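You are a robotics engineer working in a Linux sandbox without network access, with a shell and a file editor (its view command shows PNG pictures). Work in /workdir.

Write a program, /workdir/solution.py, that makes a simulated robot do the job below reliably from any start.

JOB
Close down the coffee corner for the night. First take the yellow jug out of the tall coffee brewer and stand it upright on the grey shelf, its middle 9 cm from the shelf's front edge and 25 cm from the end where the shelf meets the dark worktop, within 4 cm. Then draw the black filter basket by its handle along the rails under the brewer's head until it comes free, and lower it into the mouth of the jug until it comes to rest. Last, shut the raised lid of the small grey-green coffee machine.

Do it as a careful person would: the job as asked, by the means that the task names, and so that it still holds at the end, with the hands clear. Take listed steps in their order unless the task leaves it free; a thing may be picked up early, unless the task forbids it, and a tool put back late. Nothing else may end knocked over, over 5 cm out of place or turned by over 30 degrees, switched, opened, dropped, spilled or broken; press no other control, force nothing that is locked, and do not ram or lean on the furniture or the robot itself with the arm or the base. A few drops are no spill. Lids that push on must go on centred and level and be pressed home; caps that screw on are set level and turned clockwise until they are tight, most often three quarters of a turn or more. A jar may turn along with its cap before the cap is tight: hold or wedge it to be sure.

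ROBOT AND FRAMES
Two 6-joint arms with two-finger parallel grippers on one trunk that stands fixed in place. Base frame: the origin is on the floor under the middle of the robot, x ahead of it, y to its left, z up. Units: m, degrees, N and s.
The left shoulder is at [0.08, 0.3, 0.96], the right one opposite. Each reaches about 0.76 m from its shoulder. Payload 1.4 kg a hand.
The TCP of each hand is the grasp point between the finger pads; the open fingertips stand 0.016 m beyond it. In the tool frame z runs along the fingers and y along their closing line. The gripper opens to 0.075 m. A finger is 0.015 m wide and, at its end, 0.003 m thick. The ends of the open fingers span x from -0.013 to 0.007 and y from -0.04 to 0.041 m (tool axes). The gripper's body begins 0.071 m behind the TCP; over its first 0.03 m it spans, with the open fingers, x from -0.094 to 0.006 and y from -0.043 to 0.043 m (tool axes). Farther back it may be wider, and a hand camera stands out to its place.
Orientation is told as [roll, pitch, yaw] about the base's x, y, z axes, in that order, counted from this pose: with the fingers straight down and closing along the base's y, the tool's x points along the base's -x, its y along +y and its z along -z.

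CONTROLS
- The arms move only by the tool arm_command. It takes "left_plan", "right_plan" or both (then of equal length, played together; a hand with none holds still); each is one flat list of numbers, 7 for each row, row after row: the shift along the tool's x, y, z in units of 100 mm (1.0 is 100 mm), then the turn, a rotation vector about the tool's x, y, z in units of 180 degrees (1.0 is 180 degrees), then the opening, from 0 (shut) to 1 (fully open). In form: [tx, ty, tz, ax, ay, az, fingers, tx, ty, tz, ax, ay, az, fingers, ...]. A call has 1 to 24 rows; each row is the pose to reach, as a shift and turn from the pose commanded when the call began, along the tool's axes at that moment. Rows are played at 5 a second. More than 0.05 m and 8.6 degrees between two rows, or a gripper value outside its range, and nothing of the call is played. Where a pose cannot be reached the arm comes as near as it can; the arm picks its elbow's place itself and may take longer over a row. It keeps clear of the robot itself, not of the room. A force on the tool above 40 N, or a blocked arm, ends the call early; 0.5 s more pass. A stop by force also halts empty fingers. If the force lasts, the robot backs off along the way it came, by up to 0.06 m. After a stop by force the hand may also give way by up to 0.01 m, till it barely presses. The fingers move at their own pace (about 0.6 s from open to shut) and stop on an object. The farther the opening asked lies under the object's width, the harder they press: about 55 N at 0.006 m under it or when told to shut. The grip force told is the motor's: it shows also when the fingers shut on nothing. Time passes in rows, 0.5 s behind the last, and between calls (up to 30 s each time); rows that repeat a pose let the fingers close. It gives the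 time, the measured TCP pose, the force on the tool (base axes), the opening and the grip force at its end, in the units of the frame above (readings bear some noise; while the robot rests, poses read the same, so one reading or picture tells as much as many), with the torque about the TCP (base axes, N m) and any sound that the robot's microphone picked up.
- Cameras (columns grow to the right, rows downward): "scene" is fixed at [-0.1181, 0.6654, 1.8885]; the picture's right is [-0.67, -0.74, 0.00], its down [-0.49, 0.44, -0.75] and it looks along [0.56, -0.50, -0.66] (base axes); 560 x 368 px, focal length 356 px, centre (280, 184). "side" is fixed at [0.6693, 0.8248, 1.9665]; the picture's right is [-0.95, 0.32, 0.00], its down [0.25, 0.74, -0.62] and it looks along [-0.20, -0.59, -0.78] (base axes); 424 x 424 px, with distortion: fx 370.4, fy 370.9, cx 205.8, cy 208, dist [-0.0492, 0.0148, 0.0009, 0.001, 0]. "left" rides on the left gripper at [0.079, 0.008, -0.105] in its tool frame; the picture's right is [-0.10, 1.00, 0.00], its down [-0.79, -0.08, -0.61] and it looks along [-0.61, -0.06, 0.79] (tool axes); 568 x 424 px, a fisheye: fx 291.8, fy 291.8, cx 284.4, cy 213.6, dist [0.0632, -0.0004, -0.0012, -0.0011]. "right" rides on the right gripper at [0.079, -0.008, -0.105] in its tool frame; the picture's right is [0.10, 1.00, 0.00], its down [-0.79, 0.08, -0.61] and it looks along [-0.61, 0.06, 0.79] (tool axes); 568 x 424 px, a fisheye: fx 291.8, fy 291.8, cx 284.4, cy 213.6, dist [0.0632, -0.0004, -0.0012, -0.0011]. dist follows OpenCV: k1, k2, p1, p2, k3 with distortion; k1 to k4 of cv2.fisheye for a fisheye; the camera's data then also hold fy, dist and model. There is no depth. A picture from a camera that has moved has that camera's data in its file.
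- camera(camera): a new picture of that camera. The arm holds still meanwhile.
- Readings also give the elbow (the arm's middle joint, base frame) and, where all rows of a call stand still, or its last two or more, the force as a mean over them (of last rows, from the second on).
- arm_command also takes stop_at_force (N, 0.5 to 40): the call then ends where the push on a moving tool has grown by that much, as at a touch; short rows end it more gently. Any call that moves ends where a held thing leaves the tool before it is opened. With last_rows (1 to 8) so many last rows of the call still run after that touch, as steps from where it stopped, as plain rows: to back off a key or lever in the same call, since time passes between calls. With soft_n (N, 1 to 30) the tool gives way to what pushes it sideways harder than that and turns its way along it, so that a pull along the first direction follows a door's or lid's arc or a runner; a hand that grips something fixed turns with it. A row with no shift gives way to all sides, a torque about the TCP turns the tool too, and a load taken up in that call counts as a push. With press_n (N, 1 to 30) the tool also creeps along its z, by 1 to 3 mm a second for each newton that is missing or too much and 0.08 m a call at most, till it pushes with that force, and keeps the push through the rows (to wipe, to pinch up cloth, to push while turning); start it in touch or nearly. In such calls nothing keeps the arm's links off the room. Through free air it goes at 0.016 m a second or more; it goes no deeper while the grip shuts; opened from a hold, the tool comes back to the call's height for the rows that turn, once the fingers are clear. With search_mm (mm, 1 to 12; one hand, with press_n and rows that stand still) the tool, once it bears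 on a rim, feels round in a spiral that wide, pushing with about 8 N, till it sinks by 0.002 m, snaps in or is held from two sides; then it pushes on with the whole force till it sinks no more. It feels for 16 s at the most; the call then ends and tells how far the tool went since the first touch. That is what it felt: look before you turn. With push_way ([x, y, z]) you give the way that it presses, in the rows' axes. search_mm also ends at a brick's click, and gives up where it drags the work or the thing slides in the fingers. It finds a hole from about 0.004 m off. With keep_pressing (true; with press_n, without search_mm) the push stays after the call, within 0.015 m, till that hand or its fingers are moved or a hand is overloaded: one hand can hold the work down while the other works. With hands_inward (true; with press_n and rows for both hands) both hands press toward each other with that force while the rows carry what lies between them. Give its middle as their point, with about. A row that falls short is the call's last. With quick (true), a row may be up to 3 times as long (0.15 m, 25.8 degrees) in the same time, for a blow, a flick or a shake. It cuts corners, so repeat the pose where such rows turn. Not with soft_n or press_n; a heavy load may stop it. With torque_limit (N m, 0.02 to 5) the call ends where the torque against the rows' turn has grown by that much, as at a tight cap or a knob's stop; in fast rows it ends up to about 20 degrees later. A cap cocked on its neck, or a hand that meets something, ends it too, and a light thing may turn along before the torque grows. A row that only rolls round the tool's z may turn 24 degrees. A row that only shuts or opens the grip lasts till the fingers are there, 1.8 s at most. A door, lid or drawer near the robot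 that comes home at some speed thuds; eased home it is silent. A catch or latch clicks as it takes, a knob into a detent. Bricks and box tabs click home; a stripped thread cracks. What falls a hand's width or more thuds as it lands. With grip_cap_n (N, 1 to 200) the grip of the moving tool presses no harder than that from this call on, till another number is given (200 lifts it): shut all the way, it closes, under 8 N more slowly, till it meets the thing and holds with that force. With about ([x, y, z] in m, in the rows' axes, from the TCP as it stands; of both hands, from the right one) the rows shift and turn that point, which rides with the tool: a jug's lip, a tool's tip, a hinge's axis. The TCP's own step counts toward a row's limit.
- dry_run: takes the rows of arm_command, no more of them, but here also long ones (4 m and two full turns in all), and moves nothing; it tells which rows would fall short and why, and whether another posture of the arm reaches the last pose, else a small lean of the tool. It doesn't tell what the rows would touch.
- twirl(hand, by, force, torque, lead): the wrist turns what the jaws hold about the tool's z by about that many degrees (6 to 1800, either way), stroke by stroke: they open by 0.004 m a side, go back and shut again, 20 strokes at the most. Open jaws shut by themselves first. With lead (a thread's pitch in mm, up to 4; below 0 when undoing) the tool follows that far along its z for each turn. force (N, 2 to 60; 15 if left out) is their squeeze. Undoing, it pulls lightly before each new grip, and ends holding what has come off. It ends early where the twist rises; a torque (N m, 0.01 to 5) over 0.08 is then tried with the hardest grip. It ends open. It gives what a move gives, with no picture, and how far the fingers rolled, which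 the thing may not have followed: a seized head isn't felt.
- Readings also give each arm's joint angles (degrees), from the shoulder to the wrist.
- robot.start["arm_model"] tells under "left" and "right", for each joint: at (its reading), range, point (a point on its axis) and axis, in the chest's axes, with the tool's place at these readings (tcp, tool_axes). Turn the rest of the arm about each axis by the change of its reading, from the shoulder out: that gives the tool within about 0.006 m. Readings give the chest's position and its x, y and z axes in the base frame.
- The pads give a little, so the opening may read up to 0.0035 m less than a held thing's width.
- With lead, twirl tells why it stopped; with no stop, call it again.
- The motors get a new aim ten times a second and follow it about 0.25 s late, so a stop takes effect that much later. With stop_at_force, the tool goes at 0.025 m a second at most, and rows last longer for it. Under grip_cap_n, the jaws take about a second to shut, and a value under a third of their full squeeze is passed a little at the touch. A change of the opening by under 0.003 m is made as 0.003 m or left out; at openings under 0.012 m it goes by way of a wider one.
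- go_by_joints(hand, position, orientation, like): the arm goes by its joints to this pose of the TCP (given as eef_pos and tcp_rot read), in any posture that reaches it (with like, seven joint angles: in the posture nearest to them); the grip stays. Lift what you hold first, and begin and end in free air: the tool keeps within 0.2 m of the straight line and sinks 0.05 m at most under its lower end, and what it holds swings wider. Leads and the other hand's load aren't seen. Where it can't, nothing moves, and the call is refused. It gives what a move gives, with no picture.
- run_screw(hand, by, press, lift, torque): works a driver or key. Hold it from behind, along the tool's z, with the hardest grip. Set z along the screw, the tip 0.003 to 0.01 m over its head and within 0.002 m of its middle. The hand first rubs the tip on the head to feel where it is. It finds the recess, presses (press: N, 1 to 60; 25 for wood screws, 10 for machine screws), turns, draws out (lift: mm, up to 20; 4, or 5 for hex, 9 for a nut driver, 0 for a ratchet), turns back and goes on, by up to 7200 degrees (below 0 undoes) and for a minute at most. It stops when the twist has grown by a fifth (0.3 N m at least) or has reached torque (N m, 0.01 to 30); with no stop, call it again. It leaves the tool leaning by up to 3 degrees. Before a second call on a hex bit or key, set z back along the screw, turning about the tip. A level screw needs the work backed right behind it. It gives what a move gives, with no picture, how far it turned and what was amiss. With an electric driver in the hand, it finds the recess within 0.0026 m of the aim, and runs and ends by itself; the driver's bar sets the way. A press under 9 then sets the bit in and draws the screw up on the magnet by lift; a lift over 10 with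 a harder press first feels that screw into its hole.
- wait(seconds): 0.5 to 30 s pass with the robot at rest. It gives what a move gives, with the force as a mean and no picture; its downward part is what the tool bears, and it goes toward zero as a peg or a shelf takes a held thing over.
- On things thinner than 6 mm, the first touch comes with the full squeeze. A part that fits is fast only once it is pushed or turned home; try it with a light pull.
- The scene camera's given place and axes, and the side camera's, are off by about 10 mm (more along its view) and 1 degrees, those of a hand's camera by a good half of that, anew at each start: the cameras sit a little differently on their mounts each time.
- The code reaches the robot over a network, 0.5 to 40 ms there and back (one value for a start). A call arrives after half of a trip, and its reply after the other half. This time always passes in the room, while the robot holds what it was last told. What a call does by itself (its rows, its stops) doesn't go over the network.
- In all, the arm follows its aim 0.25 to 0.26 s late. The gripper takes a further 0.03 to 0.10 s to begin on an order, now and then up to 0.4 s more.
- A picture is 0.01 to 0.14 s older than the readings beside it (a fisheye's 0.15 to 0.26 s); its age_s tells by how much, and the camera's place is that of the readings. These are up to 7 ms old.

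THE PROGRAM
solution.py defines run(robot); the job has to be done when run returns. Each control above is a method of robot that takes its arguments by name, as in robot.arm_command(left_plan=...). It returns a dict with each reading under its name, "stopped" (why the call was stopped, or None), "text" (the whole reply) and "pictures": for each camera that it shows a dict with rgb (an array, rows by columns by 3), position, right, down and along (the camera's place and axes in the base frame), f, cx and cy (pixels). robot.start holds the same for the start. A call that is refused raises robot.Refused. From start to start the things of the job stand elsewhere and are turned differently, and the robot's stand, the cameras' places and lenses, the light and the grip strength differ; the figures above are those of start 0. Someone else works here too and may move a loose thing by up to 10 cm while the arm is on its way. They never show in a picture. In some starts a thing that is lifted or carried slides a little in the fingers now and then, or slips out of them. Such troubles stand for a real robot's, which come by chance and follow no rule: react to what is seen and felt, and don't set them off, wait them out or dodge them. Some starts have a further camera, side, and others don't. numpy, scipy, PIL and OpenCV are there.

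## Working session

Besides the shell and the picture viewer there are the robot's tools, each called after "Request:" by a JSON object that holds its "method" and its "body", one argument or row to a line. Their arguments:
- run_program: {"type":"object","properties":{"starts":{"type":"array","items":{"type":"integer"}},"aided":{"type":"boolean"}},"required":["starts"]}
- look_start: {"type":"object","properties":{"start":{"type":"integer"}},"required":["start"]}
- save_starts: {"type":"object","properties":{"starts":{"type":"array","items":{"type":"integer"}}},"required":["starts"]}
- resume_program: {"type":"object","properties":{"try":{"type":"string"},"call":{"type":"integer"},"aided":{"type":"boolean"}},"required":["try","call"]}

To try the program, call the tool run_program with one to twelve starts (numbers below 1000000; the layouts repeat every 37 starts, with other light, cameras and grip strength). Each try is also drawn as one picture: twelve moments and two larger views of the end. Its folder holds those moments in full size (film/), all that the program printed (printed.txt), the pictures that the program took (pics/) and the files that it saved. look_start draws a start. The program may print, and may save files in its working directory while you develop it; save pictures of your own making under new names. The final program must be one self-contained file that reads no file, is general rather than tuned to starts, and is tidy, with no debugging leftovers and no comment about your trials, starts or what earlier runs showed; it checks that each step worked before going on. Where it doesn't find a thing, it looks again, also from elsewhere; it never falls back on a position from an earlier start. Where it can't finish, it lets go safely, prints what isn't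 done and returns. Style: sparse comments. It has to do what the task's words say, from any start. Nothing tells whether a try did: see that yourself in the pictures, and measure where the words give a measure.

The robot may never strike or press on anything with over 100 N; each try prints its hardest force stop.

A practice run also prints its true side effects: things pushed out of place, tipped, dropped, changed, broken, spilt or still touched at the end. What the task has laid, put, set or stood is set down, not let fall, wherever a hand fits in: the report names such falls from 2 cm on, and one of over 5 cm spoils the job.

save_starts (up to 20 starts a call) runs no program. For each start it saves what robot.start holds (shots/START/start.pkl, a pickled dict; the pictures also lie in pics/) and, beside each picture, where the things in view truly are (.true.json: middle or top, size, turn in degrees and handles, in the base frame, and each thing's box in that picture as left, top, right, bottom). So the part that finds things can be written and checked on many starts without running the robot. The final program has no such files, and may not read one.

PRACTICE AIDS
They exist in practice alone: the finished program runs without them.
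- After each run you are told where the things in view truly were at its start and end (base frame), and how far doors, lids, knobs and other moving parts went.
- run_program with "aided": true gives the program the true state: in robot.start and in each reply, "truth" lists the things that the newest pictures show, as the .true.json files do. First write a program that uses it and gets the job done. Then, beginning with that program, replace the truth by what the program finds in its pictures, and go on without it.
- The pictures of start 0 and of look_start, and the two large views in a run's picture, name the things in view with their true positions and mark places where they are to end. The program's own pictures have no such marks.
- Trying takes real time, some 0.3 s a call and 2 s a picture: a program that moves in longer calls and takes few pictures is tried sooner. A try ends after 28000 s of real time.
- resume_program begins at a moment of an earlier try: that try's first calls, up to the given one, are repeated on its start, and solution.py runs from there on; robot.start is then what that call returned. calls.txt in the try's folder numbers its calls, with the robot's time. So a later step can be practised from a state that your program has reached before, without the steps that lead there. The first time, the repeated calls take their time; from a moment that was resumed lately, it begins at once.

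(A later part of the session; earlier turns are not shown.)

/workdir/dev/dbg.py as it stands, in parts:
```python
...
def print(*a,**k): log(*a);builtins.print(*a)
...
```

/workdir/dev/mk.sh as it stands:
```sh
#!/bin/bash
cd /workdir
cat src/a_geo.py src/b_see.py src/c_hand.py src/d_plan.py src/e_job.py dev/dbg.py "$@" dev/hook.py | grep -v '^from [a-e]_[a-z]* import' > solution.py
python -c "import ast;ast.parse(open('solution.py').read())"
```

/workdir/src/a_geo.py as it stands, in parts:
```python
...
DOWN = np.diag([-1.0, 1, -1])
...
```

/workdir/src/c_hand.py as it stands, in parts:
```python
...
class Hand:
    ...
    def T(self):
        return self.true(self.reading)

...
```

Request:
{"method": "run_program", "body": {
  "starts": [111,112,113,114,115,116,117,118,119,120,121,122]
}}

```text
start 111: the program ran to its end; ended at 171 s after 82 calls; force stops 0; side effects: none; picture: runs/025_start111/film.png
truly, at the start (base frame, m): yellow coffee jug middle [0.59, -0.145, 1.023], turned 88.0 degrees; coffee shelf top [0.55, 0.3, 0.9], turned -90.0 degrees; mesh filter basket middle [0.524, -0.135, 1.273], turned -90.0 degrees; coffee pad machine lid middle [0.637, 0.082, 1.251], turned to 60.0 degrees (shut 0.0, open 95.0); filter coffee brewer plug middle [0.51, -0.275, 1.0], turned -180.0 degrees; steel airpot middle [0.684, 0.266, 1.052], turned -152.0 degrees; coffee pad machine middle [0.647, 0.082, 1.035], turned -90.0 degrees; kitchen roll middle [0.765, 0.4, 1.027], turned -90.0 degrees; pad machine water tank middle [0.742, 0.082, 1.038], turned -90.0 degrees
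truly, at the end (base frame, m): yellow coffee jug middle [0.527, 0.428, 0.995], turned 101.0 degrees; coffee shelf top [0.55, 0.3, 0.9], turned -90.0 degrees; mesh filter basket middle [0.489, 0.381, 1.069], turned -64.0 degrees; coffee pad machine lid middle [0.594, 0.082, 1.193], turned to -0.0 degrees (shut 0.0, open 95.0); filter coffee brewer plug middle [0.51, -0.275, 1.0], turned -180.0 degrees; filter coffee brewer cord middle [0.525, -0.253, 0.922]; filter coffee brewer brew button middle [0.464, -0.197, 1.392], slid to -0.0 (shut 0.0, open 0.004)
truly, parts that move: coffee pad machine lid turns from 0 (shut) to 95 (open) degrees: 60 at the start, -0 to 60 on the way, -0 at the end; steel airpot lid turns from 0 (shut) to 105 (open) degrees: -0 at the start, -0 to -0 on the way, -0 at the end; steel airpot pump button slides from 0 (shut) to 32 (open) mm: -0 at the start, -0 to -0 on the way, -0 at the end; coffee pad machine brew button slides from 0 (shut) to 4 (open) mm: -0 at the start, -0 to -0 on the way, -0 at the end; filter coffee brewer brew button slides from 0 (shut) to 4 (open) mm: -0 at the start, -0 to -0 on the way, -0 at the end; filter coffee brewer tank lid turns from 0 (shut) to 100 (open) degrees: -0 at the start, -0 to -0 on the way, -0 at the end; coffee drawers top drawer slides from 0 (shut) to 390 (open) mm: 0 at the start, 0 to 0 on the way, 0 at the end
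SURVEY [ 0.149 -0.841] 90 
PLAN left loop az,dip [-10.   0.] roll 0.0 G [ 0.108 -0.006  0.125] -> yaw 100
SURVEY [ 0.093 -0.266] 101 
PLAN left handle az,dip [-60.   0.] roll 1.0 G [-0.123  0.     0.   ] -> yaw 30
SURVEY [ 0.093 -0.268] 102 
F 20 True [ 3. -0.  2.] [-15.  -6.]

start 112: the program ran to its end; ended at 222 s after 116 calls; force stops 0; side effects: none; picture: runs/025_start112/film.png
truly, at the start (base frame, m): yellow coffee jug middle [0.56, -0.227, 1.023], turned 25.0 degrees; coffee shelf top [0.55, 0.2, 0.9], turned -90.0 degrees; mesh filter basket middle [0.524, -0.235, 1.273], turned -90.0 degrees; coffee pad machine lid middle [0.637, -0.018, 1.251], turned to 60.0 degrees (shut 0.0, open 95.0); filter coffee brewer cord middle [0.525, -0.353, 0.922]; filter coffee brewer plug middle [0.51, -0.375, 1.0], turned -180.0 degrees; steel airpot middle [0.684, 0.166, 1.052], turned -152.0 degrees; kitchen roll middle [0.765, 0.3, 1.027], turned -90.0 degrees; coffee pad machine brew button middle [0.516, -0.018, 1.1], slid to -0.0 (shut 0.0, open 0.004); coffee pad machine middle [0.647, -0.018, 1.035], turned -90.0 degrees
truly, at the end (base frame, m): yellow coffee jug middle [0.512, 0.323, 0.995], turned 135.0 degrees; coffee shelf top [0.55, 0.2, 0.9], turned -90.0 degrees; mesh filter basket middle [0.5, 0.27, 1.06], turned -44.0 degrees; coffee pad machine lid middle [0.594, -0.018, 1.193], turned to -0.0 degrees (shut 0.0, open 95.0); filter coffee brewer plug middle [0.51, -0.375, 1.0], turned -180.0 degrees; filter coffee brewer brew button middle [0.464, -0.297, 1.392], slid to -0.0 (shut 0.0, open 0.004); filter coffee brewer cord middle [0.525, -0.353, 0.922]
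truly, parts that move: coffee pad machine lid turns from 0 (shut) to 95 (open) degrees: 60 at the start, -0 to 60 on the way, -0 at the end; coffee pad machine brew button slides from 0 (shut) to 4 (open) mm: -0 at the start, -0 to -0 on the way, -0 at the end; steel airpot lid turns from 0 (shut) to 105 (open) degrees: -0 at the start, -0 to -0 on the way, -0 at the end; filter coffee brewer brew button slides from 0 (shut) to 4 (open) mm: -0 at the start, -0 to -0 on the way, -0 at the end; filter coffee brewer tank lid turns from 0 (shut) to 100 (open) degrees: -0 at the start, -0 to -0 on the way, -0 at the end; steel airpot pump button slides from 0 (shut) to 32 (open) mm: -0 at the start, -0 to -0 on the way, -0 at the end
SURVEY [ 0.095 -0.808] 27 
PLAN right rim az,dip [-3. 20.] roll 0.0 G [0.038 0.049 0.184] -> yaw 87
SURVEY [ 0.064 -0.801] 87 
PLAN left loop az,dip [-3.  0.] roll 0.0 G [ 0.109 -0.006  0.09 ] -> yaw 134
SURVEY [ 0.094 -0.266] 132 
PLAN right handle az,dip [0. 0.] roll 0.0 G [-0.119  0.    -0.002] -> yaw 50
SURVEY [ 0.093 -0.266] 136 
F 20 True [1. 1. 3.] [15. -6.]

start 113: the program ran to its end; ended at 216 s after 111 calls; force stops 0; side effects: none; picture: runs/025_start113/film.png
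truly, at the start (base frame, m): yellow coffee jug middle [0.556, -0.251, 1.023], turned 14.0 degrees; coffee shelf top [0.55, 0.2, 0.9], turned -90.0 degrees; mesh filter basket middle [0.524, -0.235, 1.273], turned -90.0 degrees; coffee pad machine lid middle [0.637, -0.018, 1.251], turned to 60.0 degrees (shut 0.0, open 95.0); filter coffee brewer cord middle [0.525, -0.353, 0.922]; filter coffee brewer plug middle [0.51, -0.375, 1.0], turned -180.0 degrees; steel airpot middle [0.684, 0.166, 1.052], turned -152.0 degrees; kitchen roll middle [0.765, 0.3, 1.027], turned -90.0 degrees; coffee pad machine brew button middle [0.516, -0.018, 1.1], slid to -0.0 (shut 0.0, open 0.004); coffee pad machine middle [0.647, -0.018, 1.035], turned -90.0 degrees
truly, at the end (base frame, m): yellow coffee jug middle [0.515, 0.323, 0.995], turned 133.0 degrees; coffee shelf top [0.55, 0.2, 0.9], turned -90.0 degrees; mesh filter basket middle [0.5, 0.273, 1.059], turned -47.0 degrees; coffee pad machine lid middle [0.594, -0.018, 1.193], turned to -0.0 degrees (shut 0.0, open 95.0); filter coffee brewer plug middle [0.51, -0.375, 1.0], turned -180.0 degrees; filter coffee brewer brew button middle [0.464, -0.297, 1.392], slid to -0.0 (shut 0.0, open 0.004); filter coffee brewer cord middle [0.525, -0.353, 0.922]
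truly, parts that move: coffee pad machine lid turns from 0 (shut) to 95 (open) degrees: 60 at the start, -0 to 60 on the way, -0 at the end; coffee pad machine brew button slides from 0 (shut) to 4 (open) mm: -0 at the start, -0 to -0 on the way, -0 at the end; steel airpot lid turns from 0 (shut) to 105 (open) degrees: -0 at the start, -0 to -0 on the way, -0 at the end; filter coffee brewer tank lid turns from 0 (shut) to 100 (open) degrees: -0 at the start, -0 to -0 on the way, -0 at the end; filter coffee brewer brew button slides from 0 (shut) to 4 (open) mm: -0 at the start, -0 to -0 on the way, -0 at the end; steel airpot pump button slides from 0 (shut) to 32 (open) mm: -0 at the start, -0 to -0 on the way, -0 at the end; coffee drawers top drawer slides from 0 (shut) to 390 (open) mm: 0 at the start, 0 to 0 on the way, 0 at the end
SURVEY [ 0.09  -0.826] 16 
PLAN right rim az,dip [-13.5  20. ] roll 0.0 G [0.038 0.049 0.184] -> yaw 86
SURVEY [ 0.066 -0.796] 84 
PLAN left loop az,dip [-6.  0.] roll 0.0 G [ 0.109 -0.006  0.09 ] -> yaw 131
SURVEY [ 0.094 -0.266] 135 
PLAN right handle az,dip [0. 0.] roll 0.0 G [-0.119  0.    -0.002] -> yaw 40
SURVEY [ 0.095 -0.267] 135 
F 12 True [ 2. -1.  4.] [15. -6.]

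start 114: the program ran to its end; ended at 180 s after 88 calls; force stops 0; side effects: none; picture: runs/025_start114/film.png
truly, at the start (base frame, m): yellow coffee jug middle [0.596, -0.323, 1.023], turned -76.0 degrees; coffee shelf top [0.55, 0.1, 0.9], turned -90.0 degrees; mesh filter basket middle [0.524, -0.335, 1.273], turned -90.0 degrees; coffee pad machine lid middle [0.637, -0.118, 1.251], turned to 60.0 degrees (shut 0.0, open 95.0); filter coffee brewer cord middle [0.525, -0.453, 0.922]; filter coffee brewer plug middle [0.51, -0.475, 1.0], turned -180.0 degrees; coffee pad machine brew button middle [0.516, -0.118, 1.1], slid to -0.0 (shut 0.0, open 0.004); coffee pad machine middle [0.647, -0.118, 1.035], turned -90.0 degrees; coffee drawers top drawer middle [0.461, 0.679, 0.766], slid to 0.0 (shut 0.0, open 0.39); kitchen roll middle [0.765, 0.2, 1.027], turned -90.0 degrees; steel airpot middle [0.684, 0.066, 1.052], turned -152.0 degrees
truly, at the end (base frame, m): yellow coffee jug middle [0.543, 0.202, 0.995], turned -74.0 degrees; coffee shelf top [0.55, 0.1, 0.9], turned -90.0 degrees; mesh filter basket middle [0.495, 0.202, 1.07], turned -59.0 degrees; coffee pad machine lid middle [0.594, -0.118, 1.193], turned to -0.0 degrees (shut 0.0, open 95.0); filter coffee brewer plug middle [0.51, -0.475, 1.0], turned -180.0 degrees; filter coffee brewer brew button middle [0.464, -0.397, 1.392], slid to -0.0 (shut 0.0, open 0.004); filter coffee brewer cord middle [0.525, -0.453, 0.922]; coffee pad machine brew button middle [0.516, -0.118, 1.1], slid to -0.0 (shut 0.0, open 0.004)
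truly, parts that move: coffee pad machine lid turns from 0 (shut) to 95 (open) degrees: 60 at the start, -0 to 60 on the way, -0 at the end; coffee pad machine brew button slides from 0 (shut) to 4 (open) mm: -0 at the start, -0 to -0 on the way, -0 at the end; coffee drawers top drawer slides from 0 (shut) to 390 (open) mm: 0 at the start, 0 to 0 on the way, 0 at the end; filter coffee brewer brew button slides from 0 (shut) to 4 (open) mm: -0 at the start, -0 to -0 on the way, -0 at the end; filter coffee brewer tank lid turns from 0 (shut) to 100 (open) degrees: -0 at the start, -0 to -0 on the way, -0 at the end; steel airpot lid turns from 0 (shut) to 105 (open) degrees: -0 at the start, -0 to -0 on the way, -0 at the end; steel airpot pump button slides from 0 (shut) to 32 (open) mm: -0 at the start, -0 to -0 on the way, -0 at the end
SURVEY [ 0.149 -0.766] -78 
PLAN right loop az,dip [2. 0.] roll 0.0 G [0.11  0.006 0.125] -> yaw -78
SURVEY [ 0.096 -0.243] -74 
PLAN right handle az,dip [0. 5.] roll 0.0 G [-0.119  0.    -0.002] -> yaw 30
SURVEY [ 0.096 -0.243] -72 
F 28 True [ 2. -1.  3.] [10. -6.]

start 115: the program ran to its end; ended at 233 s after 119 calls; force stops 0; side effects: none; picture: runs/025_start115/film.png
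truly, at the start (base frame, m): yellow coffee jug middle [0.556, -0.266, 1.023], turned 0.0 degrees; coffee shelf top [0.55, 0.2, 0.9], turned -90.0 degrees; mesh filter basket middle [0.524, -0.235, 1.273], turned -90.0 degrees; coffee pad machine lid middle [0.637, -0.018, 1.251], turned to 60.0 degrees (shut 0.0, open 95.0); filter coffee brewer plug middle [0.51, -0.375, 1.0], turned -180.0 degrees; steel airpot middle [0.684, 0.166, 1.052], turned -152.0 degrees; kitchen roll middle [0.765, 0.3, 1.027], turned -90.0 degrees; coffee pad machine middle [0.647, -0.018, 1.035], turned -90.0 degrees
truly, at the end (base frame, m): yellow coffee jug middle [0.524, 0.327, 0.995], turned 66.0 degrees; coffee shelf top [0.55, 0.2, 0.9], turned -90.0 degrees; mesh filter basket middle [0.483, 0.27, 1.059], turned -42.0 degrees; coffee pad machine lid middle [0.594, -0.018, 1.193], turned to -0.0 degrees (shut 0.0, open 95.0); filter coffee brewer plug middle [0.51, -0.375, 1.0], turned -180.0 degrees; filter coffee brewer brew button middle [0.464, -0.297, 1.392], slid to -0.0 (shut 0.0, open 0.004); filter coffee brewer cord middle [0.525, -0.353, 0.922]
truly, parts that move: coffee pad machine lid turns from 0 (shut) to 95 (open) degrees: 60 at the start, -0 to 60 on the way, -0 at the end; steel airpot lid turns from 0 (shut) to 105 (open) degrees: -0 at the start, -0 to -0 on the way, -0 at the end; coffee pad machine brew button slides from 0 (shut) to 4 (open) mm: -0 at the start, -0 to -0 on the way, -0 at the end; filter coffee brewer tank lid turns from 0 (shut) to 100 (open) degrees: -0 at the start, -0 to -0 on the way, -0 at the end; filter coffee brewer brew button slides from 0 (shut) to 4 (open) mm: -0 at the start, -0 to -0 on the way, -0 at the end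; steel airpot pump button slides from 0 (shut) to 32 (open) mm: -0 at the start, -0 to -0 on the way, -0 at the end
SURVEY [ 0.089 -0.835] 0 
PLAN right rim az,dip [-10.  20.] roll 0.0 G [0.019 0.059 0.184] -> yaw 70
SURVEY [ 0.062 -0.803] 76 
PLAN left loop az,dip [-3.5  0. ] roll 0.0 G [ 0.11  -0.006  0.125] -> yaw 76
SURVEY [ 0.074 -0.267] 64 
PLAN right handle az,dip [0. 5.] roll 0.0 G [-0.119  0.    -0.002] -> yaw 50
SURVEY [ 0.073 -0.268] 64 
F 28 True [ 2. -1.  3.] [15. -6.]

start 116: the program ran to its end; ended at 245 s after 123 calls; force stops 0; side effects: filter basket is still touched; picture: runs/025_start116/film.png
truly, at the start (base frame, m): yellow coffee jug middle [0.547, -0.206, 1.023], turned 23.0 degrees; coffee shelf top [0.55, 0.2, 0.9], turned -90.0 degrees; mesh filter basket middle [0.524, -0.235, 1.273], turned -90.0 degrees; coffee pad machine lid middle [0.637, -0.018, 1.251], turned to 60.0 degrees (shut 0.0, open 95.0); filter coffee brewer cord middle [0.525, -0.353, 0.922]; filter coffee brewer plug middle [0.51, -0.375, 1.0], turned -180.0 degrees; steel airpot middle [0.684, 0.166, 1.052], turned -152.0 degrees; kitchen roll middle [0.765, 0.3, 1.027], turned -90.0 degrees; coffee pad machine brew button middle [0.516, -0.018, 1.1], slid to -0.0 (shut 0.0, open 0.004); coffee pad machine middle [0.647, -0.018, 1.035], turned -90.0 degrees
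truly, at the end (base frame, m): yellow coffee jug middle [0.536, 0.34, 0.995], turned 102.0 degrees; coffee shelf top [0.55, 0.2, 0.9], turned -90.0 degrees; mesh filter basket middle [0.365, -0.24, 1.246], turned -91.0 degrees; coffee pad machine lid middle [0.637, -0.018, 1.251], turned to 60.0 degrees (shut 0.0, open 95.0); filter coffee brewer brew button middle [0.464, -0.297, 1.392], slid to -0.0 (shut 0.0, open 0.004); filter coffee brewer tank lid middle [0.594, -0.235, 1.453], turned to -0.0 degrees (shut 0.0, open 100.0); coffee pad machine brew button middle [0.516, -0.018, 1.1], slid to -0.0 (shut 0.0, open 0.004); filter coffee brewer plug middle [0.51, -0.375, 1.0], turned -180.0 degrees
truly, parts that move: coffee pad machine lid turns from 0 (shut) to 95 (open) degrees: 60 at the start, 60 to 60 on the way, 60 at the end; coffee pad machine brew button slides from 0 (shut) to 4 (open) mm: -0 at the start, -0 to -0 on the way, -0 at the end; steel airpot lid turns from 0 (shut) to 105 (open) degrees: -0 at the start, -0 to -0 on the way, -0 at the end; filter coffee brewer brew button slides from 0 (shut) to 4 (open) mm: -0 at the start, -0 to -0 on the way, -0 at the end; filter coffee brewer tank lid turns from 0 (shut) to 100 (open) degrees: -0 at the start, -0 to -0 on the way, -0 at the end; steel airpot pump button slides from 0 (shut) to 32 (open) mm: -0 at the start, -0 to -0 on the way, -0 at the end; coffee drawers top drawer slides from 0 (shut) to 390 (open) mm: 0 at the start, 0 to 0 on the way, 0 at the end
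SURVEY [ 0.082 -0.786] 27 
PLAN right rim az,dip [-13.  20.] roll 0.0 G [0.046 0.042 0.184] -> yaw 97
SURVEY [ 0.064 -0.79 ] 94 
PLAN left loop az,dip [-15.5   0. ] roll 0.0 G [ 0.107 -0.006  0.09 ] -> yaw 104
SURVEY [ 0.102 -0.257] 102 
PLAN right handle az,dip [0. 0.] roll 0.0 G [-0.119  0.    -0.002] -> yaw 50
  STOP 91 stopped in row 6 (right hand): the arm was blocked; the commanded pose is now the measured one
Trying again, as the right arm was stopped (stopped in row 6 (right hand): the arm was blocked; the commanded pose is now the measured one).
  STOP 92 stopped in row 7 (right hand): the arm was blocked; the commanded pose is now the measured one
Trying again, as the right arm was stopped (stopped in row 7 (right hand): the arm was blocked; the commanded pose is now the measured one).
  STOP 93 stopped in row 5 (right hand): the arm was blocked; the commanded pose is now the measured one
Trying again, as the basket does not go back into its rails.
Trying again, as the basket cannot be put down safely.
Trying again, as the basket cannot be put down safely.
Trying again, as the basket cannot be put down safely.
Trying again, as the basket cannot be put down safely.
Trying again, as the basket cannot be put down safely.
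Trying again, as the basket cannot be put down safely.
Giving up, as the basket cannot be put down safely. Not done: lowering the basket into the jug; shutting the lid.
Trying again, as the basket cannot be put down safely.
The hands are not drawn back, as the basket cannot be put down safely.

start 117: the program ran to its end; ended at 234 s after 118 calls; force stops 0; side effects: none; picture: runs/025_start117/film.png
truly, at the start (base frame, m): yellow coffee jug middle [0.563, -0.213, 1.023], turned 22.0 degrees; coffee shelf top [0.55, 0.2, 0.9], turned -90.0 degrees; mesh filter basket middle [0.524, -0.235, 1.273], turned -90.0 degrees; coffee pad machine lid middle [0.637, -0.018, 1.251], turned to 60.0 degrees (shut 0.0, open 95.0); filter coffee brewer cord middle [0.525, -0.353, 0.922]; filter coffee brewer plug middle [0.51, -0.375, 1.0], turned -180.0 degrees; steel airpot middle [0.684, 0.166, 1.052], turned -152.0 degrees; kitchen roll middle [0.765, 0.3, 1.027], turned -90.0 degrees; coffee pad machine middle [0.647, -0.018, 1.035], turned -90.0 degrees
truly, at the end (base frame, m): yellow coffee jug middle [0.518, 0.326, 0.995], turned 104.0 degrees; mesh filter basket middle [0.496, 0.266, 1.059], turned -40.0 degrees; coffee pad machine lid middle [0.594, -0.018, 1.193], turned to -0.0 degrees (shut 0.0, open 95.0); filter coffee brewer plug middle [0.51, -0.375, 1.0], turned -180.0 degrees; filter coffee brewer brew button middle [0.464, -0.297, 1.392], slid to -0.0 (shut 0.0, open 0.004); filter coffee brewer cord middle [0.525, -0.353, 0.922]
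truly, parts that move: coffee pad machine lid turns from 0 (shut) to 95 (open) degrees: 60 at the start, -0 to 60 on the way, -0 at the end; coffee pad machine brew button slides from 0 (shut) to 4 (open) mm: -0 at the start, -0 to -0 on the way, -0 at the end; filter coffee brewer tank lid turns from 0 (shut) to 100 (open) degrees: -0 at the start, -0 to -0 on the way, -0 at the end; filter coffee brewer brew button slides from 0 (shut) to 4 (open) mm: -0 at the start, -0 to -0 on the way, -0 at the end; steel airpot lid turns from 0 (shut) to 105 (open) degrees: -0 at the start, -0 to -0 on the way, -0 at the end; steel airpot pump button slides from 0 (shut) to 32 (open) mm: -0 at the start, -0 to -0 on the way, -0 at the end; coffee drawers top drawer slides from 0 (shut) to 390 (open) mm: 0 at the start, 0 to 0 on the way, 0 at the end
SURVEY [ 0.098 -0.793] 22 
PLAN right rim az,dip [-7.5 20. ] roll 0.0 G [0.038 0.049 0.184] -> yaw 86
SURVEY [ 0.076 -0.794] 87 
PLAN left loop az,dip [-3.  0.] roll 0.0 G [ 0.109 -0.006  0.09 ] -> yaw 107
SURVEY [ 0.088 -0.267] 102 
PLAN right handle az,dip [0. 5.] roll 0.0 G [-0.119  0.    -0.002] -> yaw 50
SURVEY [ 0.086 -0.271] 105 
F 28 True [ 2. -1.  2.] [15. -6.]

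start 118: the program ran to its end; ended at 311 s after 167 calls; force stops 0; side effects: none; picture: runs/025_start118/film.png
truly, at the start (base frame, m): yellow coffee jug middle [0.56, -0.249, 1.023], turned 15.0 degrees; coffee shelf top [0.55, 0.2, 0.9], turned -90.0 degrees; mesh filter basket middle [0.524, -0.235, 1.273], turned -90.0 degrees; coffee pad machine lid middle [0.637, -0.018, 1.251], turned to 60.0 degrees (shut 0.0, open 95.0); filter coffee brewer plug middle [0.51, -0.375, 1.0], turned -180.0 degrees; steel airpot middle [0.684, 0.166, 1.052], turned -152.0 degrees; kitchen roll middle [0.765, 0.3, 1.027], turned -90.0 degrees; coffee pad machine brew button middle [0.516, -0.018, 1.1], slid to -0.0 (shut 0.0, open 0.004); coffee pad machine middle [0.647, -0.018, 1.035], turned -90.0 degrees
truly, at the end (base frame, m): yellow coffee jug middle [0.529, 0.332, 0.995], turned 117.0 degrees; coffee shelf top [0.55, 0.2, 0.9], turned -90.0 degrees; mesh filter basket middle [0.504, 0.278, 1.069], turned -51.0 degrees; coffee pad machine lid middle [0.594, -0.018, 1.193], turned to -0.0 degrees (shut 0.0, open 95.0); filter coffee brewer plug middle [0.51, -0.375, 1.0], turned -180.0 degrees; filter coffee brewer brew button middle [0.464, -0.297, 1.392], slid to -0.0 (shut 0.0, open 0.004); filter coffee brewer cord middle [0.525, -0.353, 0.922]
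truly, parts that move: coffee pad machine lid turns from 0 (shut) to 95 (open) degrees: 60 at the start, -0 to 60 on the way, -0 at the end; coffee pad machine brew button slides from 0 (shut) to 4 (open) mm: -0 at the start, -0 to -0 on the way, -0 at the end; steel airpot lid turns from 0 (shut) to 105 (open) degrees: -0 at the start, -0 to -0 on the way, -0 at the end; filter coffee brewer brew button slides from 0 (shut) to 4 (open) mm: -0 at the start, -0 to -0 on the way, -0 at the end; filter coffee brewer tank lid turns from 0 (shut) to 100 (open) degrees: -0 at the start, -0 to -0 on the way, -0 at the end; steel airpot pump button slides from 0 (shut) to 32 (open) mm: -0 at the start, -0 to -0 on the way, -0 at the end
SURVEY [ 0.094 -0.825] 16 
PLAN right rim az,dip [-13.5  20. ] roll 0.0 G [0.038 0.049 0.184] -> yaw 86
SURVEY [ 0.053 -0.792] 87 
PLAN left loop az,dip [-23.   0.] roll 0.0 G [ 0.107 -0.006  0.09 ] -> yaw 107
  STOP 54 stopped in row 3 (left hand): the arm was blocked; the commanded pose is now the measured one
Trying again, as the left arm was stopped (stopped in row 3 (left hand): the arm was blocked; the commanded pose is now the measured one).
SURVEY [ 0.051 -0.794] 84 
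PLAN left loop az,dip [-6.  0.] roll 0.0 G [ 0.109 -0.006  0.09 ] -> yaw 131
SURVEY [ 0.078 -0.281] 129 
PLAN left loop az,dip [-21.  10.] roll 0.0 G [ 0.104 -0.003  0.124] -> yaw 129
Trying again, as the jug does not seem to be where it was.
SURVEY [ 0.159 -0.225] 129 
PLAN left loop az,dip [-1.  0.] roll 0.0 G [ 0.105 -0.005  0.125] -> yaw 119
SURVEY [ 0.103 -0.262] 117 
PLAN right handle az,dip [ 0. -5.] roll 0.0 G [-0.119  0.    -0.002] -> yaw 40
SURVEY [ 0.102 -0.262] 117 
F 28 True [ 1. -2.  3.] [15. -6.]

start 119: the program ran to its end; ended at 214 s after 111 calls; force stops 0; side effects: none; picture: runs/025_start119/film.png
truly, at the start (base frame, m): yellow coffee jug middle [0.561, -0.13, 1.023], turned -77.0 degrees; coffee shelf top [0.55, 0.3, 0.9], turned -90.0 degrees; mesh filter basket middle [0.524, -0.135, 1.273], turned -90.0 degrees; coffee pad machine lid middle [0.637, 0.082, 1.251], turned to 60.0 degrees (shut 0.0, open 95.0); filter coffee brewer plug middle [0.51, -0.275, 1.0], turned -180.0 degrees; coffee pad machine brew button middle [0.516, 0.082, 1.1], slid to -0.0 (shut 0.0, open 0.004); steel airpot middle [0.684, 0.266, 1.052], turned -152.0 degrees; coffee pad machine middle [0.647, 0.082, 1.035], turned -90.0 degrees; kitchen roll middle [0.765, 0.4, 1.027], turned -90.0 degrees; pad machine water tank middle [0.742, 0.082, 1.038], turned -90.0 degrees
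truly, at the end (base frame, m): yellow coffee jug middle [0.518, 0.411, 0.995], turned -122.0 degrees; coffee shelf top [0.55, 0.3, 0.9], turned -90.0 degrees; mesh filter basket middle [0.487, 0.43, 1.059], turned -87.0 degrees; coffee pad machine lid middle [0.594, 0.082, 1.193], turned to -0.0 degrees (shut 0.0, open 95.0); filter coffee brewer plug middle [0.51, -0.275, 1.0], turned -180.0 degrees; filter coffee brewer cord middle [0.525, -0.253, 0.922]; filter coffee brewer brew button middle [0.464, -0.197, 1.392], slid to -0.0 (shut 0.0, open 0.004)
truly, parts that move: coffee pad machine lid turns from 0 (shut) to 95 (open) degrees: 60 at the start, -0 to 60 on the way, -0 at the end; coffee pad machine brew button slides from 0 (shut) to 4 (open) mm: -0 at the start, -0 to -0 on the way, -0 at the end; steel airpot lid turns from 0 (shut) to 105 (open) degrees: -0 at the start, -0 to -0 on the way, -0 at the end; filter coffee brewer brew button slides from 0 (shut) to 4 (open) mm: -0 at the start, -0 to -0 on the way, -0 at the end; filter coffee brewer tank lid turns from 0 (shut) to 100 (open) degrees: -0 at the start, -0 to -0 on the way, -0 at the end; steel airpot pump button slides from 0 (shut) to 32 (open) mm: -0 at the start, -0 to -0 on the way, -0 at the end
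SURVEY [ 0.113 -0.773] -76 
PLAN right loop az,dip [ 5.5 10. ] roll 0.0 G [ 0.108 -0.006  0.126] -> yaw -116
SURVEY [ 0.061 -0.8  ] -115 
PLAN left loop az,dip [-15.5   0. ] roll 0.0 G [0.108 0.006 0.125] -> yaw -125
SURVEY [ 0.094 -0.238] -120 
PLAN left handle az,dip [  0. -20.] roll 0.0 G [-0.119  0.    -0.002] -> yaw 0
SURVEY [ 0.093 -0.238] -123 
F 28 True [2. 1. 1.] [-15.  -6.]

start 120: the program ran to its end; ended at 172 s after 86 calls; force stops 0; side effects: none; picture: runs/025_start120/film.png
truly, at the start (base frame, m): yellow coffee jug middle [0.562, -0.248, 1.023], turned 91.0 degrees; coffee shelf top [0.55, 0.2, 0.9], turned -90.0 degrees; mesh filter basket middle [0.524, -0.235, 1.273], turned -90.0 degrees; coffee pad machine lid middle [0.637, -0.018, 1.251], turned to 60.0 degrees (shut 0.0, open 95.0); filter coffee brewer cord middle [0.525, -0.353, 0.922]; filter coffee brewer plug middle [0.51, -0.375, 1.0], turned -180.0 degrees; steel airpot middle [0.684, 0.166, 1.052], turned -152.0 degrees; kitchen roll middle [0.765, 0.3, 1.027], turned -90.0 degrees; coffee pad machine middle [0.647, -0.018, 1.035], turned -90.0 degrees
truly, at the end (base frame, m): yellow coffee jug middle [0.52, 0.335, 0.995], turned 90.0 degrees; coffee shelf top [0.55, 0.2, 0.9], turned -90.0 degrees; mesh filter basket middle [0.49, 0.272, 1.069], turned -40.0 degrees; coffee pad machine lid middle [0.594, -0.018, 1.193], turned to -0.0 degrees (shut 0.0, open 95.0); filter coffee brewer plug middle [0.51, -0.375, 1.0], turned -180.0 degrees; filter coffee brewer brew button middle [0.464, -0.297, 1.392], slid to -0.0 (shut 0.0, open 0.004); filter coffee brewer cord middle [0.525, -0.353, 0.922]
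truly, parts that move: coffee pad machine lid turns from 0 (shut) to 95 (open) degrees: 60 at the start, -0 to 60 on the way, -0 at the end; steel airpot lid turns from 0 (shut) to 105 (open) degrees: -0 at the start, -0 to -0 on the way, -0 at the end; coffee pad machine brew button slides from 0 (shut) to 4 (open) mm: -0 at the start, -0 to -0 on the way, -0 at the end; filter coffee brewer tank lid turns from 0 (shut) to 100 (open) degrees: -0 at the start, -0 to -0 on the way, -0 at the end; filter coffee brewer brew button slides from 0 (shut) to 4 (open) mm: -0 at the start, -0 to -0 on the way, -0 at the end; steel airpot pump button slides from 0 (shut) to 32 (open) mm: -0 at the start, -0 to -0 on the way, -0 at the end
SURVEY [ 0.122 -0.844] 92 
PLAN left loop az,dip [-8.5  0. ] roll 0.0 G [ 0.108 -0.006  0.125] -> yaw 92
SURVEY [ 0.081 -0.262] 90 
PLAN right handle az,dip [0. 5.] roll 0.0 G [-0.119  0.    -0.002] -> yaw 50
SURVEY [ 0.081 -0.262] 90 
F 12 True [ 2. -1.  3.] [15. -6.]

start 121: the program ran to its end; ended at 178 s after 86 calls; force stops 0; side effects: none; picture: runs/025_start121/film.png
truly, at the start (base frame, m): yellow coffee jug middle [0.593, -0.208, 1.023], turned -89.0 degrees; coffee shelf top [0.55, 0.2, 0.9], turned -90.0 degrees; mesh filter basket middle [0.524, -0.235, 1.273], turned -90.0 degrees; coffee pad machine lid middle [0.637, -0.018, 1.251], turned to 60.0 degrees (shut 0.0, open 95.0); filter coffee brewer cord middle [0.525, -0.353, 0.922]; filter coffee brewer plug middle [0.51, -0.375, 1.0], turned -180.0 degrees; steel airpot middle [0.684, 0.166, 1.052], turned -152.0 degrees; kitchen roll middle [0.765, 0.3, 1.027], turned -90.0 degrees; coffee pad machine brew button middle [0.516, -0.018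, 1.1], slid to -0.0 (shut 0.0, open 0.004); coffee pad machine middle [0.647, -0.018, 1.035], turned -90.0 degrees
truly, at the end (base frame, m): yellow coffee jug middle [0.536, 0.299, 0.995], turned -76.0 degrees; coffee shelf top [0.55, 0.2, 0.9], turned -90.0 degrees; mesh filter basket middle [0.501, 0.29, 1.059], turned -40.0 degrees; coffee pad machine lid middle [0.594, -0.018, 1.193], turned to -0.0 degrees (shut 0.0, open 95.0); filter coffee brewer plug middle [0.51, -0.375, 1.0], turned -180.0 degrees; filter coffee brewer brew button middle [0.464, -0.297, 1.392], slid to -0.0 (shut 0.0, open 0.004); filter coffee brewer cord middle [0.525, -0.353, 0.922]
truly, parts that move: coffee pad machine lid turns from 0 (shut) to 95 (open) degrees: 60 at the start, -0 to 60 on the way, -0 at the end; coffee pad machine brew button slides from 0 (shut) to 4 (open) mm: -0 at the start, -0 to -0 on the way, -0 at the end; steel airpot lid turns from 0 (shut) to 105 (open) degrees: -0 at the start, -0 to -0 on the way, -0 at the end; filter coffee brewer brew button slides from 0 (shut) to 4 (open) mm: -0 at the start, -0 to -0 on the way, -0 at the end; filter coffee brewer tank lid turns from 0 (shut) to 100 (open) degrees: -0 at the start, -0 to -0 on the way, -0 at the end; steel airpot pump button slides from 0 (shut) to 32 (open) mm: -0 at the start, -0 to -0 on the way, -0 at the end
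SURVEY [ 0.151 -0.751] -88 
PLAN right loop az,dip [11.5  0. ] roll 0.0 G [0.108 0.006 0.125] -> yaw -78
SURVEY [ 0.091 -0.246] -78 
PLAN right handle az,dip [0. 0.] roll 0.0 G [-0.119  0.    -0.002] -> yaw 50
SURVEY [ 0.09  -0.246] -75 
F 28 True [ 1. -0.  2.] [15. -6.]

start 122: the program ran to its end; ended at 167 s after 86 calls; force stops 0; side effects: none; picture: runs/025_start122/film.png
truly, at the start (base frame, m): yellow coffee jug middle [0.536, -0.22, 1.023], turned -111.0 degrees; coffee shelf top [0.55, 0.2, 0.9], turned -90.0 degrees; mesh filter basket middle [0.524, -0.235, 1.273], turned -90.0 degrees; coffee pad machine lid middle [0.637, -0.018, 1.251], turned to 60.0 degrees (shut 0.0, open 95.0); filter coffee brewer plug middle [0.51, -0.375, 1.0], turned -180.0 degrees; steel airpot middle [0.684, 0.166, 1.052], turned -152.0 degrees; kitchen roll middle [0.765, 0.3, 1.027], turned -90.0 degrees; coffee pad machine brew button middle [0.516, -0.018, 1.1], slid to -0.0 (shut 0.0, open 0.004); coffee pad machine middle [0.647, -0.018, 1.035], turned -90.0 degrees
truly, at the end (base frame, m): yellow coffee jug middle [0.521, 0.302, 0.995], turned -113.0 degrees; mesh filter basket middle [0.501, 0.292, 1.059], turned -41.0 degrees; coffee pad machine lid middle [0.594, -0.018, 1.193], turned to -0.0 degrees (shut 0.0, open 95.0); filter coffee brewer plug middle [0.51, -0.375, 1.0], turned -180.0 degrees; filter coffee brewer brew button middle [0.464, -0.297, 1.392], slid to -0.0 (shut 0.0, open 0.004); filter coffee brewer cord middle [0.525, -0.353, 0.922]
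truly, parts that move: coffee pad machine lid turns from 0 (shut) to 95 (open) degrees: 60 at the start, -0 to 60 on the way, -0 at the end; coffee pad machine brew button slides from 0 (shut) to 4 (open) mm: -0 at the start, -0 to -0 on the way, -0 at the end; filter coffee brewer brew button slides from 0 (shut) to 4 (open) mm: -0 at the start, -0 to -0 on the way, -0 at the end; filter coffee brewer tank lid turns from 0 (shut) to 100 (open) degrees: -0 at the start, -0 to -0 on the way, -0 at the end; steel airpot lid turns from 0 (shut) to 105 (open) degrees: -0 at the start, -0 to -0 on the way, -0 at the end; steel airpot pump button slides from 0 (shut) to 32 (open) mm: -0 at the start, -0 to -0 on the way, -0 at the end
SURVEY [ 0.105 -0.764] -111 
PLAN right loop az,dip [19.  0.] roll 0.0 G [0.105 0.005 0.125] -> yaw -111
SURVEY [ 0.092 -0.245] -114 
PLAN right handle az,dip [ 0. -5.] roll 0.0 G [-0.119  0.    -0.002] -> yaw 50
SURVEY [ 0.092 -0.244] -114 
F 12 True [2. 0. 4.] [15. -6.]
```

```bash
cd /workdir; awk '/-- draw_basket/{c++} c>=1' runs/025_start116/log.txt | sed -n 9,48p | cut -c1-175; echo; grep -B14 -A8 "STOP 54" runs/025_start118/log.txt | cut -c1-175
```

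```text
79 err [-0.8 -0.4 -2.8] 0.9 right p [-0.143 -0.806  0.4  ] az,dip [-0.1  0.1] lag [  1.9   1.9 -10.7] F [0.7, 0.0, -0.6] open 0.0215 50.9
80   fit basket 0.64 [-0.024 -0.807  0.399] yaw -0.8 tilt 0.8 toward 137 | was [-0.025 -0.805  0.397] | 
81 err [-0.9  0.3 -4.9] 1.5 right p [-0.145 -0.806  0.398] az,dip [0.9 1.6] lag [  1.9   2.8 -13. ] F [0.1, -0.8, -3.5] open 0.0215 50.8
82 trim right p [-0.143 -0.807  0.4  ] az,dip [0.9 1.3] lag [  2.4   2.2 -15.9] F [-0.7, 1.2, -4.5] open 0.0215 51.3
83 err [-1.1 -1.4 -3.6] 1.5 right p [-0.145 -0.807  0.359] az,dip [1.  1.8] lag [  1.4   0.8 -12.1] F [1.4, -1.5, 0.6] open 0.0215 50.9
85 err [-4.3 -5.3  5. ] 0.5 right p [ 0.016 -0.35   0.312] az,dip [47.   0.9] lag [ -0.9  -0.2 -19.6] F [-5.0, -5.9, -0.5] open 0.0215 50.6
-- lower_basket t 156.1
86 err [ -0.2   0.6 -10.2] 1.9 right p [ 0.023 -0.352  0.297] az,dip [50.7  2.5] lag [  3.3   5.5 -34.8] F [2.7, 5.0, 1.2] open 0.0215 51.3
-- watch_jug t 157.2
87 err [ 0.2  0.7 -0.3] 0.3 left p [-0.156 -0.151  0.25 ] az,dip [27.4 50. ] lag [ 0.2  0.7 -0.3] F [-0.5, 0.0, -1.2] open 0.0751 0.1
88 align left 0.68 shift [-5.   9.5  3.6] turn [ 5.5 -1.4 -1.7]
88   fit jug 0.69 [ 0.1   -0.257 -0.001] yaw -0.0 tilt 0.0 toward -71 | was [ 0.088 -0.259  0.   ] | 
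88   fit jug 0.74 [ 0.102 -0.257 -0.001] yaw 102.9 tilt 0.1 toward -86 | was [ 0.102 -0.257  0.   ] | 
89 err [-0.2  0.7 -0.7] 0.6 left p [-0.156 -0.151  0.249] az,dip [27.  50.5] lag [-0.2  0.7 -0.7] F [1.6, 2.7, 4.2] open 0.0751 0.0
90 align right 0.76 shift [ 17.7   0.1 -26.4] turn [-2.   5.1 -0.7]
90   fit basket 0.75 [ 0.098 -0.262  0.26 ] yaw 50.3 tilt 14.1 toward 58 | was [ 0.1   -0.26   0.277] | 
  STOP 91 stopped in row 6 (right hand): the arm was blocked; the commanded pose is now the measured one
  !! lower_basket the right arm was stopped (stopped in row 6 (right hand): the arm was blocked; the commanded pose is now the measured one)
Trying again, as the right arm was stopped (stopped in row 6 (right hand): the arm was blocked; the commanded pose is now the measured one).
-- lower_basket t 162.5
  STOP 92 stopped in row 7 (right hand): the arm was blocked; the commanded pose is now the measured one
  !! lower_basket the right arm was stopped (stopped in row 7 (right hand): the arm was blocked; the commanded pose is now the measured one)
Trying again, as the right arm was stopped (stopped in row 7 (right hand): the arm was blocked; the commanded pose is now the measured one).
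-- lower_basket t 164.9
  STOP 93 stopped in row 5 (right hand): the arm was blocked; the commanded pose is now the measured one
  !! lower_basket the right arm was stopped (stopped in row 5 (right hand): the arm was blocked; the commanded pose is now the measured one)
96 err [ -1.7  -2.2 -18.8] 1.4 right p [-0.145 -0.808  0.343] az,dip [ 0.1 -8.6] lag [  1.3  -1.  -28. ] F [-0.8, 1.6, -0.4] open 0.0215 51.1
97 align right 0.68 shift [ 17.8  -0.3 -20.5] turn [0.9 2.7 0.2]
97   fit basket 0.59 [-0.026 -0.805  0.349] yaw 0.7 tilt 4.1 toward -94 | was [-0.026 -0.806  0.355] | 
98 err [ -3.8  -3.8 -17.9] 2.0 right p [-0.147 -0.81   0.391] az,dip [  0.6 -12. ] lag [ -0.6  -2.4 -26.4] F [0.6, -1.1, 0.0] open 0.0215 51.2
99 trim right p [-0.144 -0.807  0.412] az,dip [  0.3 -10.9] lag [ -1.5  -3.2 -23.2] F [1.2, -1.4, -5.8] open 0.0215 50.9
100 trim right p [-0.144 -0.807  0.409] az,dip [  0.5 -10.3] lag [ -2.2  -3.9 -22.6] F [-0.7, -0.8, -2.2] open 0.0215 50.8
102 err [-9.5 -7.9  9.8] 6.4 right p [-0.113 -0.814  0.392] az,dip [ -0.3 -16. ] lag [-4.9 -6.2 -1.7] F [1.6, -1.2, 1.8] open 0.0215 50.6
103 err [-3.1 -4.6 -9.7] 3.4 right p [-0.146 -0.811  0.372] az,dip [  0.  -12.8] lag [ -0.1  -3.4 -18.5] F [1.9, -0.7, -0.1] open 0.0215 50.8
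104 err [ -3.8  -5.5 -15.7] 2.3 right p [-0.147 -0.812  0.396] az,dip [  0.1 -12.1] lag [ -0.6  -4.1 -24.2] F [-2.3, 1.9, -4.3] open 0.0215 50.9
105 trim right p [-0.144 -0.807  0.411] az,dip [  0.6 -10.6] lag [ -1.5  -4.6 -24.8] F [0.5, -0.5, -5.7] open 0.0215 51.3
107 err [-9.6 -7.9  8.8] 6.3 right p [-0.113 -0.814  0.391] az,dip [ -0.2 -15.8] lag [-5.  -6.2 -2.7] F [0.9, -0.3, 3.8] open 0.0215 50.8
108 err [-3.2 -4.6 -9.5] 3.3 right p [-0.147 -0.811  0.372] az,dip [  0.2 -12.9] lag [ -0.2  -3.4 -18.3] F [2.0, 0.0, -0.2] open 0.0215 51.7
109 err [ -4.8  -5.2 -14.9] 2.5 right p [-0.148 -0.812  0.391] az,dip [  0.4 -12.4] lag [ -1.7  -3.8 -23.5] F [-0.2, -1.3, -4.4] open 0.0215 51.1
110 trim right p [-0.143 -0.807  0.405] az,dip [  0.6 -10.1] lag [ -1.4  -4.3 -24.6] F [0.0, -1.2, -5.3] open 0.0215 50.7

PLAN left loop az,dip [-23.   0.] roll 0.0 G [ 0.107 -0.006  0.09 ] -> yaw 107
-- park t 72.2
44 err [ 0.4 -0.6 -1.8] 0.4 right p [-0.166 -1.019  0.248] az,dip [-35.1  49.6] lag [ 0.4 -0.6 -1.8] F [0.1, 2.0, -2.7] open 0.0745 0.1
45 err [-1.7  2.4  1.2] 0.6 left p [-0.012 -0.652  0.119] az,dip [-22.4   0.1] lag [-1.7  2.4  1.2] F [-2.1, 3.2, 1.2] open 0.0381 0.1
46 align left 0.55 shift [ 16.9   4.3 -27.7] turn [ 7.9  1.8 -0.2]
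46   fit jug 0.68 [ 0.055 -0.793  0.028] yaw 87.4 tilt 0.0 toward -140 | was [ 0.053 -0.792  0.028] | 
-- grasp t 81.6
47 err [ 0.8 -1.2 -6.1] 1.0 left p [-0.008 -0.657  0.112] az,dip [-22.2   0.5] lag [ 0.8 -1.2 -6.1] F [2.4, -4.5, -0.4] open 0.0381 0.0
48 trim left p [-0.009 -0.656  0.12 ] az,dip [-22.9  -0.1] lag [ 0.1 -1.7 -4.3] F [2.5, -3.2, -1.1] open 0.0381 0.0
49 err [-2.8  2.   3.8] 0.6 left p [ 0.062 -0.684  0.122] az,dip [-22.6  -0.6] lag [-2.8  2.   3.8] F [-3.9, 3.3, 0.8] open 0.0381 0.1
50 trim left p [ 0.065 -0.686  0.117] az,dip [-22.6   0.1] lag [-3.3  1.9  3.3] F [-4.6, 4.1, -0.2] open 0.0381 0.1
51 grip 0.000 left p [ 0.066 -0.687  0.118] az,dip [-22.4   0.2] lag [-2.5  1.5  4. ] F [-3.0, 4.2, -0.4] open 0.0149 50.8
52   fit jug 0.62 [ 0.055 -0.79   0.029] yaw 87.6 tilt 0.8 toward -88 | was [ 0.055 -0.793  0.028] | 
53 err [  0.2   0.2 -12. ] 1.9 left p [ 0.065 -0.688  0.123] az,dip [-22.3   1.6] lag [  0.9   1.3 -41.1] F [-2.0, 3.1, -4.5] open 0.0149 51.3
  STOP 54 stopped in row 3 (left hand): the arm was blocked; the commanded pose is now the measured one
55 err [  0.1   0.2 -10.9] 2.1 left p [ 0.065 -0.688  0.124] az,dip [-22.4   1.7] lag [  0.8   1.3 -40. ] F [1.3, -1.0, -6.2] open 0.0149 51.3
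-- set_down t 95.9
56 err [-0.7  0.2  5.2] 1.3 left p [ 0.065 -0.688  0.121] az,dip [-22.3   1.1] lag [ -0.5   1.9 -23.6] F [0.1, -0.1, -0.7] open 0.0149 51.2
57 err [-0.4  1.   2.6] 0.9 left p [ 0.065 -0.687  0.119] az,dip [-22.6   0.2] lag [-0.4  1.   2.6] F [-1.0, 1.2, 1.4] open 0.0149 51.1
-- let_go t 99.8
58 grip 0.038 left p [ 0.065 -0.688  0.119] az,dip [-22.6   0.2] lag [-0.5  0.7  2.9] F [-0.8, 0.8, 1.8] open 0.0378 0.0
59 err [ 2.8 -1.4 -4. ] 0.3 left p [-0.006 -0.658  0.115] az,dip [-22.7   0.5] lag [ 2.8 -1.4 -4. ] F [3.1, -6.2, -1.7] open 0.0378 0.1
  !! move_jug the left arm was stopped (stopped in row 3 (left hand): the arm was blocked; the commanded pose is now the measured one)
```

```bash
cd /workdir; cat > dev/p6.py <<'EOF'
def test(robot):
    r=robot.start;n='left'
    def rd(r): return np.array(r[n+'_eef_pos']),Rotation.from_euler('xyz',r[n+'_tcp_rot'],degrees=True).as_matrix()@DOWN
    p0,R=rd(r);up=0
    for k in range(16):
        d=R.T@(0.003*Z);up+=3
        r=robot.arm_command(**{n+'_plan':[*(10*d),0,0,0,0]*3})
        p,_=rd(r);print(up,'rose %.1f'%(1000*(p[2]-p0[2])),'lag %.1f'%(41.1+up-1000*(p[2]-p0[2])),r[n+'_force'],r[n+'_joint angles'])
        if r['stopped']: break
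EOF
dev/mk.sh dev/p6.py; awk '/STOP 54/{c++} c>=1' runs/025_start118/log.txt | grep -A22 "PLAN" | head -26 | tail -14 | cut -c1-170
```

```text
73   fit jug 0.47 [ 0.058 -0.791  0.023] yaw 92.5 tilt 4.3 toward -37 | was [ 0.054 -0.794  0.028] | 
74 err [  1.4  -1.1 -14.4] 3.1 left p [ 0.056 -0.687  0.12 ] az,dip [-1.7 -1.5] lag [  1.8   0.6 -39.9] F [2.7, -4.2, -4.4] open 0.0154 50.9
75 trim left p [ 0.056 -0.686  0.133] az,dip [-2.3 -3.3] lag [  2.3   0.1 -41.9] F [3.6, -4.9, -4.9] open 0.0154 51.1
76   fit jug 0.56 [ 0.056 -0.795  0.048] yaw 88.3 tilt 3.2 toward 155 | was [ 0.054 -0.794  0.044] | 
77 err [ -1.3  -2.2 -12.5] 3.6 left p [-0.03  -0.648  0.135] az,dip [-6.5  1.4] lag [ -1.2  -0.1 -33.5] F [1.9, -5.7, -3.4] open 0.0154 51.2
78   fit jug 0.64 [-0.043 -0.75   0.042] yaw 83.5 tilt 3.4 toward -80 | was [-0.043 -0.75   0.042] | 
80 err [ -7.9  -1.3 -17.9] 3.8 left p [ 0.013 -0.203  0.106] az,dip [24.7  4. ] lag [-10.8   0.1 -37.5] F [-3.1, -1.0, -2.7] open 0.0154 51.1
81   fit jug 0.75 [ 0.052 -0.302  0.017] yaw 114.3 tilt 2.5 toward 13 | was [ 0.052 -0.302  0.017] | 
82 err [-6.1 -0.1 -8.7] 2.2 left p [ 0.023 -0.178  0.094] az,dip [41.4  3.4] lag [-10.4   0.9 -27.1] F [-3.7, 1.1, -3.4] open 0.0154 50.7
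83   fit jug 0.67 [ 0.092 -0.259  0.005] yaw 131.7 tilt 0.7 toward -50 | was [ 0.089 -0.26   0.004] | 
-- set_down t 149.6
--
PLAN left loop az,dip [-21.  10.] roll 0.0 G [ 0.104 -0.003  0.124] -> yaw 129
92 err [-0.8  0.1  4.3] 0.9 left p [-0.059 -0.17   0.142] az,dip [-20.8   9.4] lag [-0.8  0.1  4.3] F [0.3, 0.1, 2.3] open 0.05 0.1
```

Request:
{"method": "resume_program", "body": {
  "try": "025_start118",
  "call": 53
}}

```text
start 118: the program ran to its end; ended at 99 s after 5 calls; force stops 0; side effects: yellow jug is still touched; picture: runs/026_start118/film.png
truly, at the start (base frame, m): yellow coffee jug middle [0.56, -0.249, 1.023], turned 15.0 degrees; coffee shelf top [0.55, 0.2, 0.9], turned -90.0 degrees; mesh filter basket middle [0.524, -0.235, 1.273], turned -90.0 degrees; coffee pad machine lid middle [0.637, -0.018, 1.251], turned to 60.0 degrees (shut 0.0, open 95.0); filter coffee brewer plug middle [0.51, -0.375, 1.0], turned -180.0 degrees; steel airpot middle [0.684, 0.166, 1.052], turned -152.0 degrees; kitchen roll middle [0.765, 0.3, 1.027], turned -90.0 degrees; coffee pad machine brew button middle [0.516, -0.018, 1.1], slid to -0.0 (shut 0.0, open 0.004); coffee pad machine middle [0.647, -0.018, 1.035], turned -90.0 degrees
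truly, at the end (base frame, m): yellow coffee jug middle [0.494, -0.197, 1.027], turned 86.0 degrees; coffee shelf top [0.55, 0.2, 0.9], turned -90.0 degrees; mesh filter basket middle [0.524, -0.235, 1.273], turned -90.0 degrees; coffee pad machine lid middle [0.637, -0.018, 1.251], turned to 60.0 degrees (shut 0.0, open 95.0); coffee pad machine brew button middle [0.516, -0.018, 1.1], slid to -0.0 (shut 0.0, open 0.004); coffee pad machine middle [0.647, -0.018, 1.035], turned -90.0 degrees; filter coffee brewer plug middle [0.51, -0.375, 1.0], turned -180.0 degrees; filter coffee brewer cord middle [0.525, -0.353, 0.922]; pad machine water tank middle [0.742, -0.018, 1.038], turned -90.0 degrees; coffee pad machine plug middle [0.831, -0.092, 1.02], turned -90.0 degrees; filter coffee brewer brew button middle [0.464, -0.297, 1.392], slid to -0.0 (shut 0.0, open 0.004); steel airpot middle [0.684, 0.166, 1.052], turned -152.0 degrees; steel airpot lid middle [0.715, 0.163, 1.23], turned to -0.0 degrees (shut 0.0, open 105.0); steel airpot pump button middle [0.715, 0.163, 1.288], slid to -0.0 (shut 0.0, open 0.032)
truly, parts that move: coffee pad machine lid turns from 0 (shut) to 95 (open) degrees: 60 at the start, 60 to 60 on the way, 60 at the end; coffee pad machine brew button slides from 0 (shut) to 4 (open) mm: -0 at the start, -0 to -0 on the way, -0 at the end; steel airpot lid turns from 0 (shut) to 105 (open) degrees: -0 at the start, -0 to -0 on the way, -0 at the end; filter coffee brewer brew button slides from 0 (shut) to 4 (open) mm: -0 at the start, -0 to -0 on the way, -0 at the end; filter coffee brewer tank lid turns from 0 (shut) to 100 (open) degrees: -0 at the start, -0 to -0 on the way, -0 at the end; steel airpot pump button slides from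 0 (shut) to 32 (open) mm: -0 at the start, -0 to -0 on the way, -0 at the end
3 rose 0.8 lag 43.3 [0.6, 0.0, -5.3] [52.4, 28.7, 0.0, 100.5, -42.5, 120.2, 4.9]
6 rose 2.0 lag 45.1 [-0.1, 0.5, -4.6] [52.4, 28.4, 0.0, 100.2, -41.5, 120.2, 4.9]
9 rose 2.6 lag 47.5 [-1.0, 0.3, -6.2] [52.3, 28.2, 0.0, 100.1, -40.7, 120.2, 5.1]
12 rose 3.4 lag 49.7 [1.1, -0.3, -5.9] [52.3, 27.8, 0.0, 100.0, -39.9, 120.2, 5.1]
  STOP 5 stopped in row 3 (left hand): the arm was blocked; the commanded pose is now the measured one
15 rose 1.4 lag 54.7 [0.4, 0.7, -0.9] [52.3, 27.9, 0.0, 99.7, -38.9, 120.2, 5.2]
```

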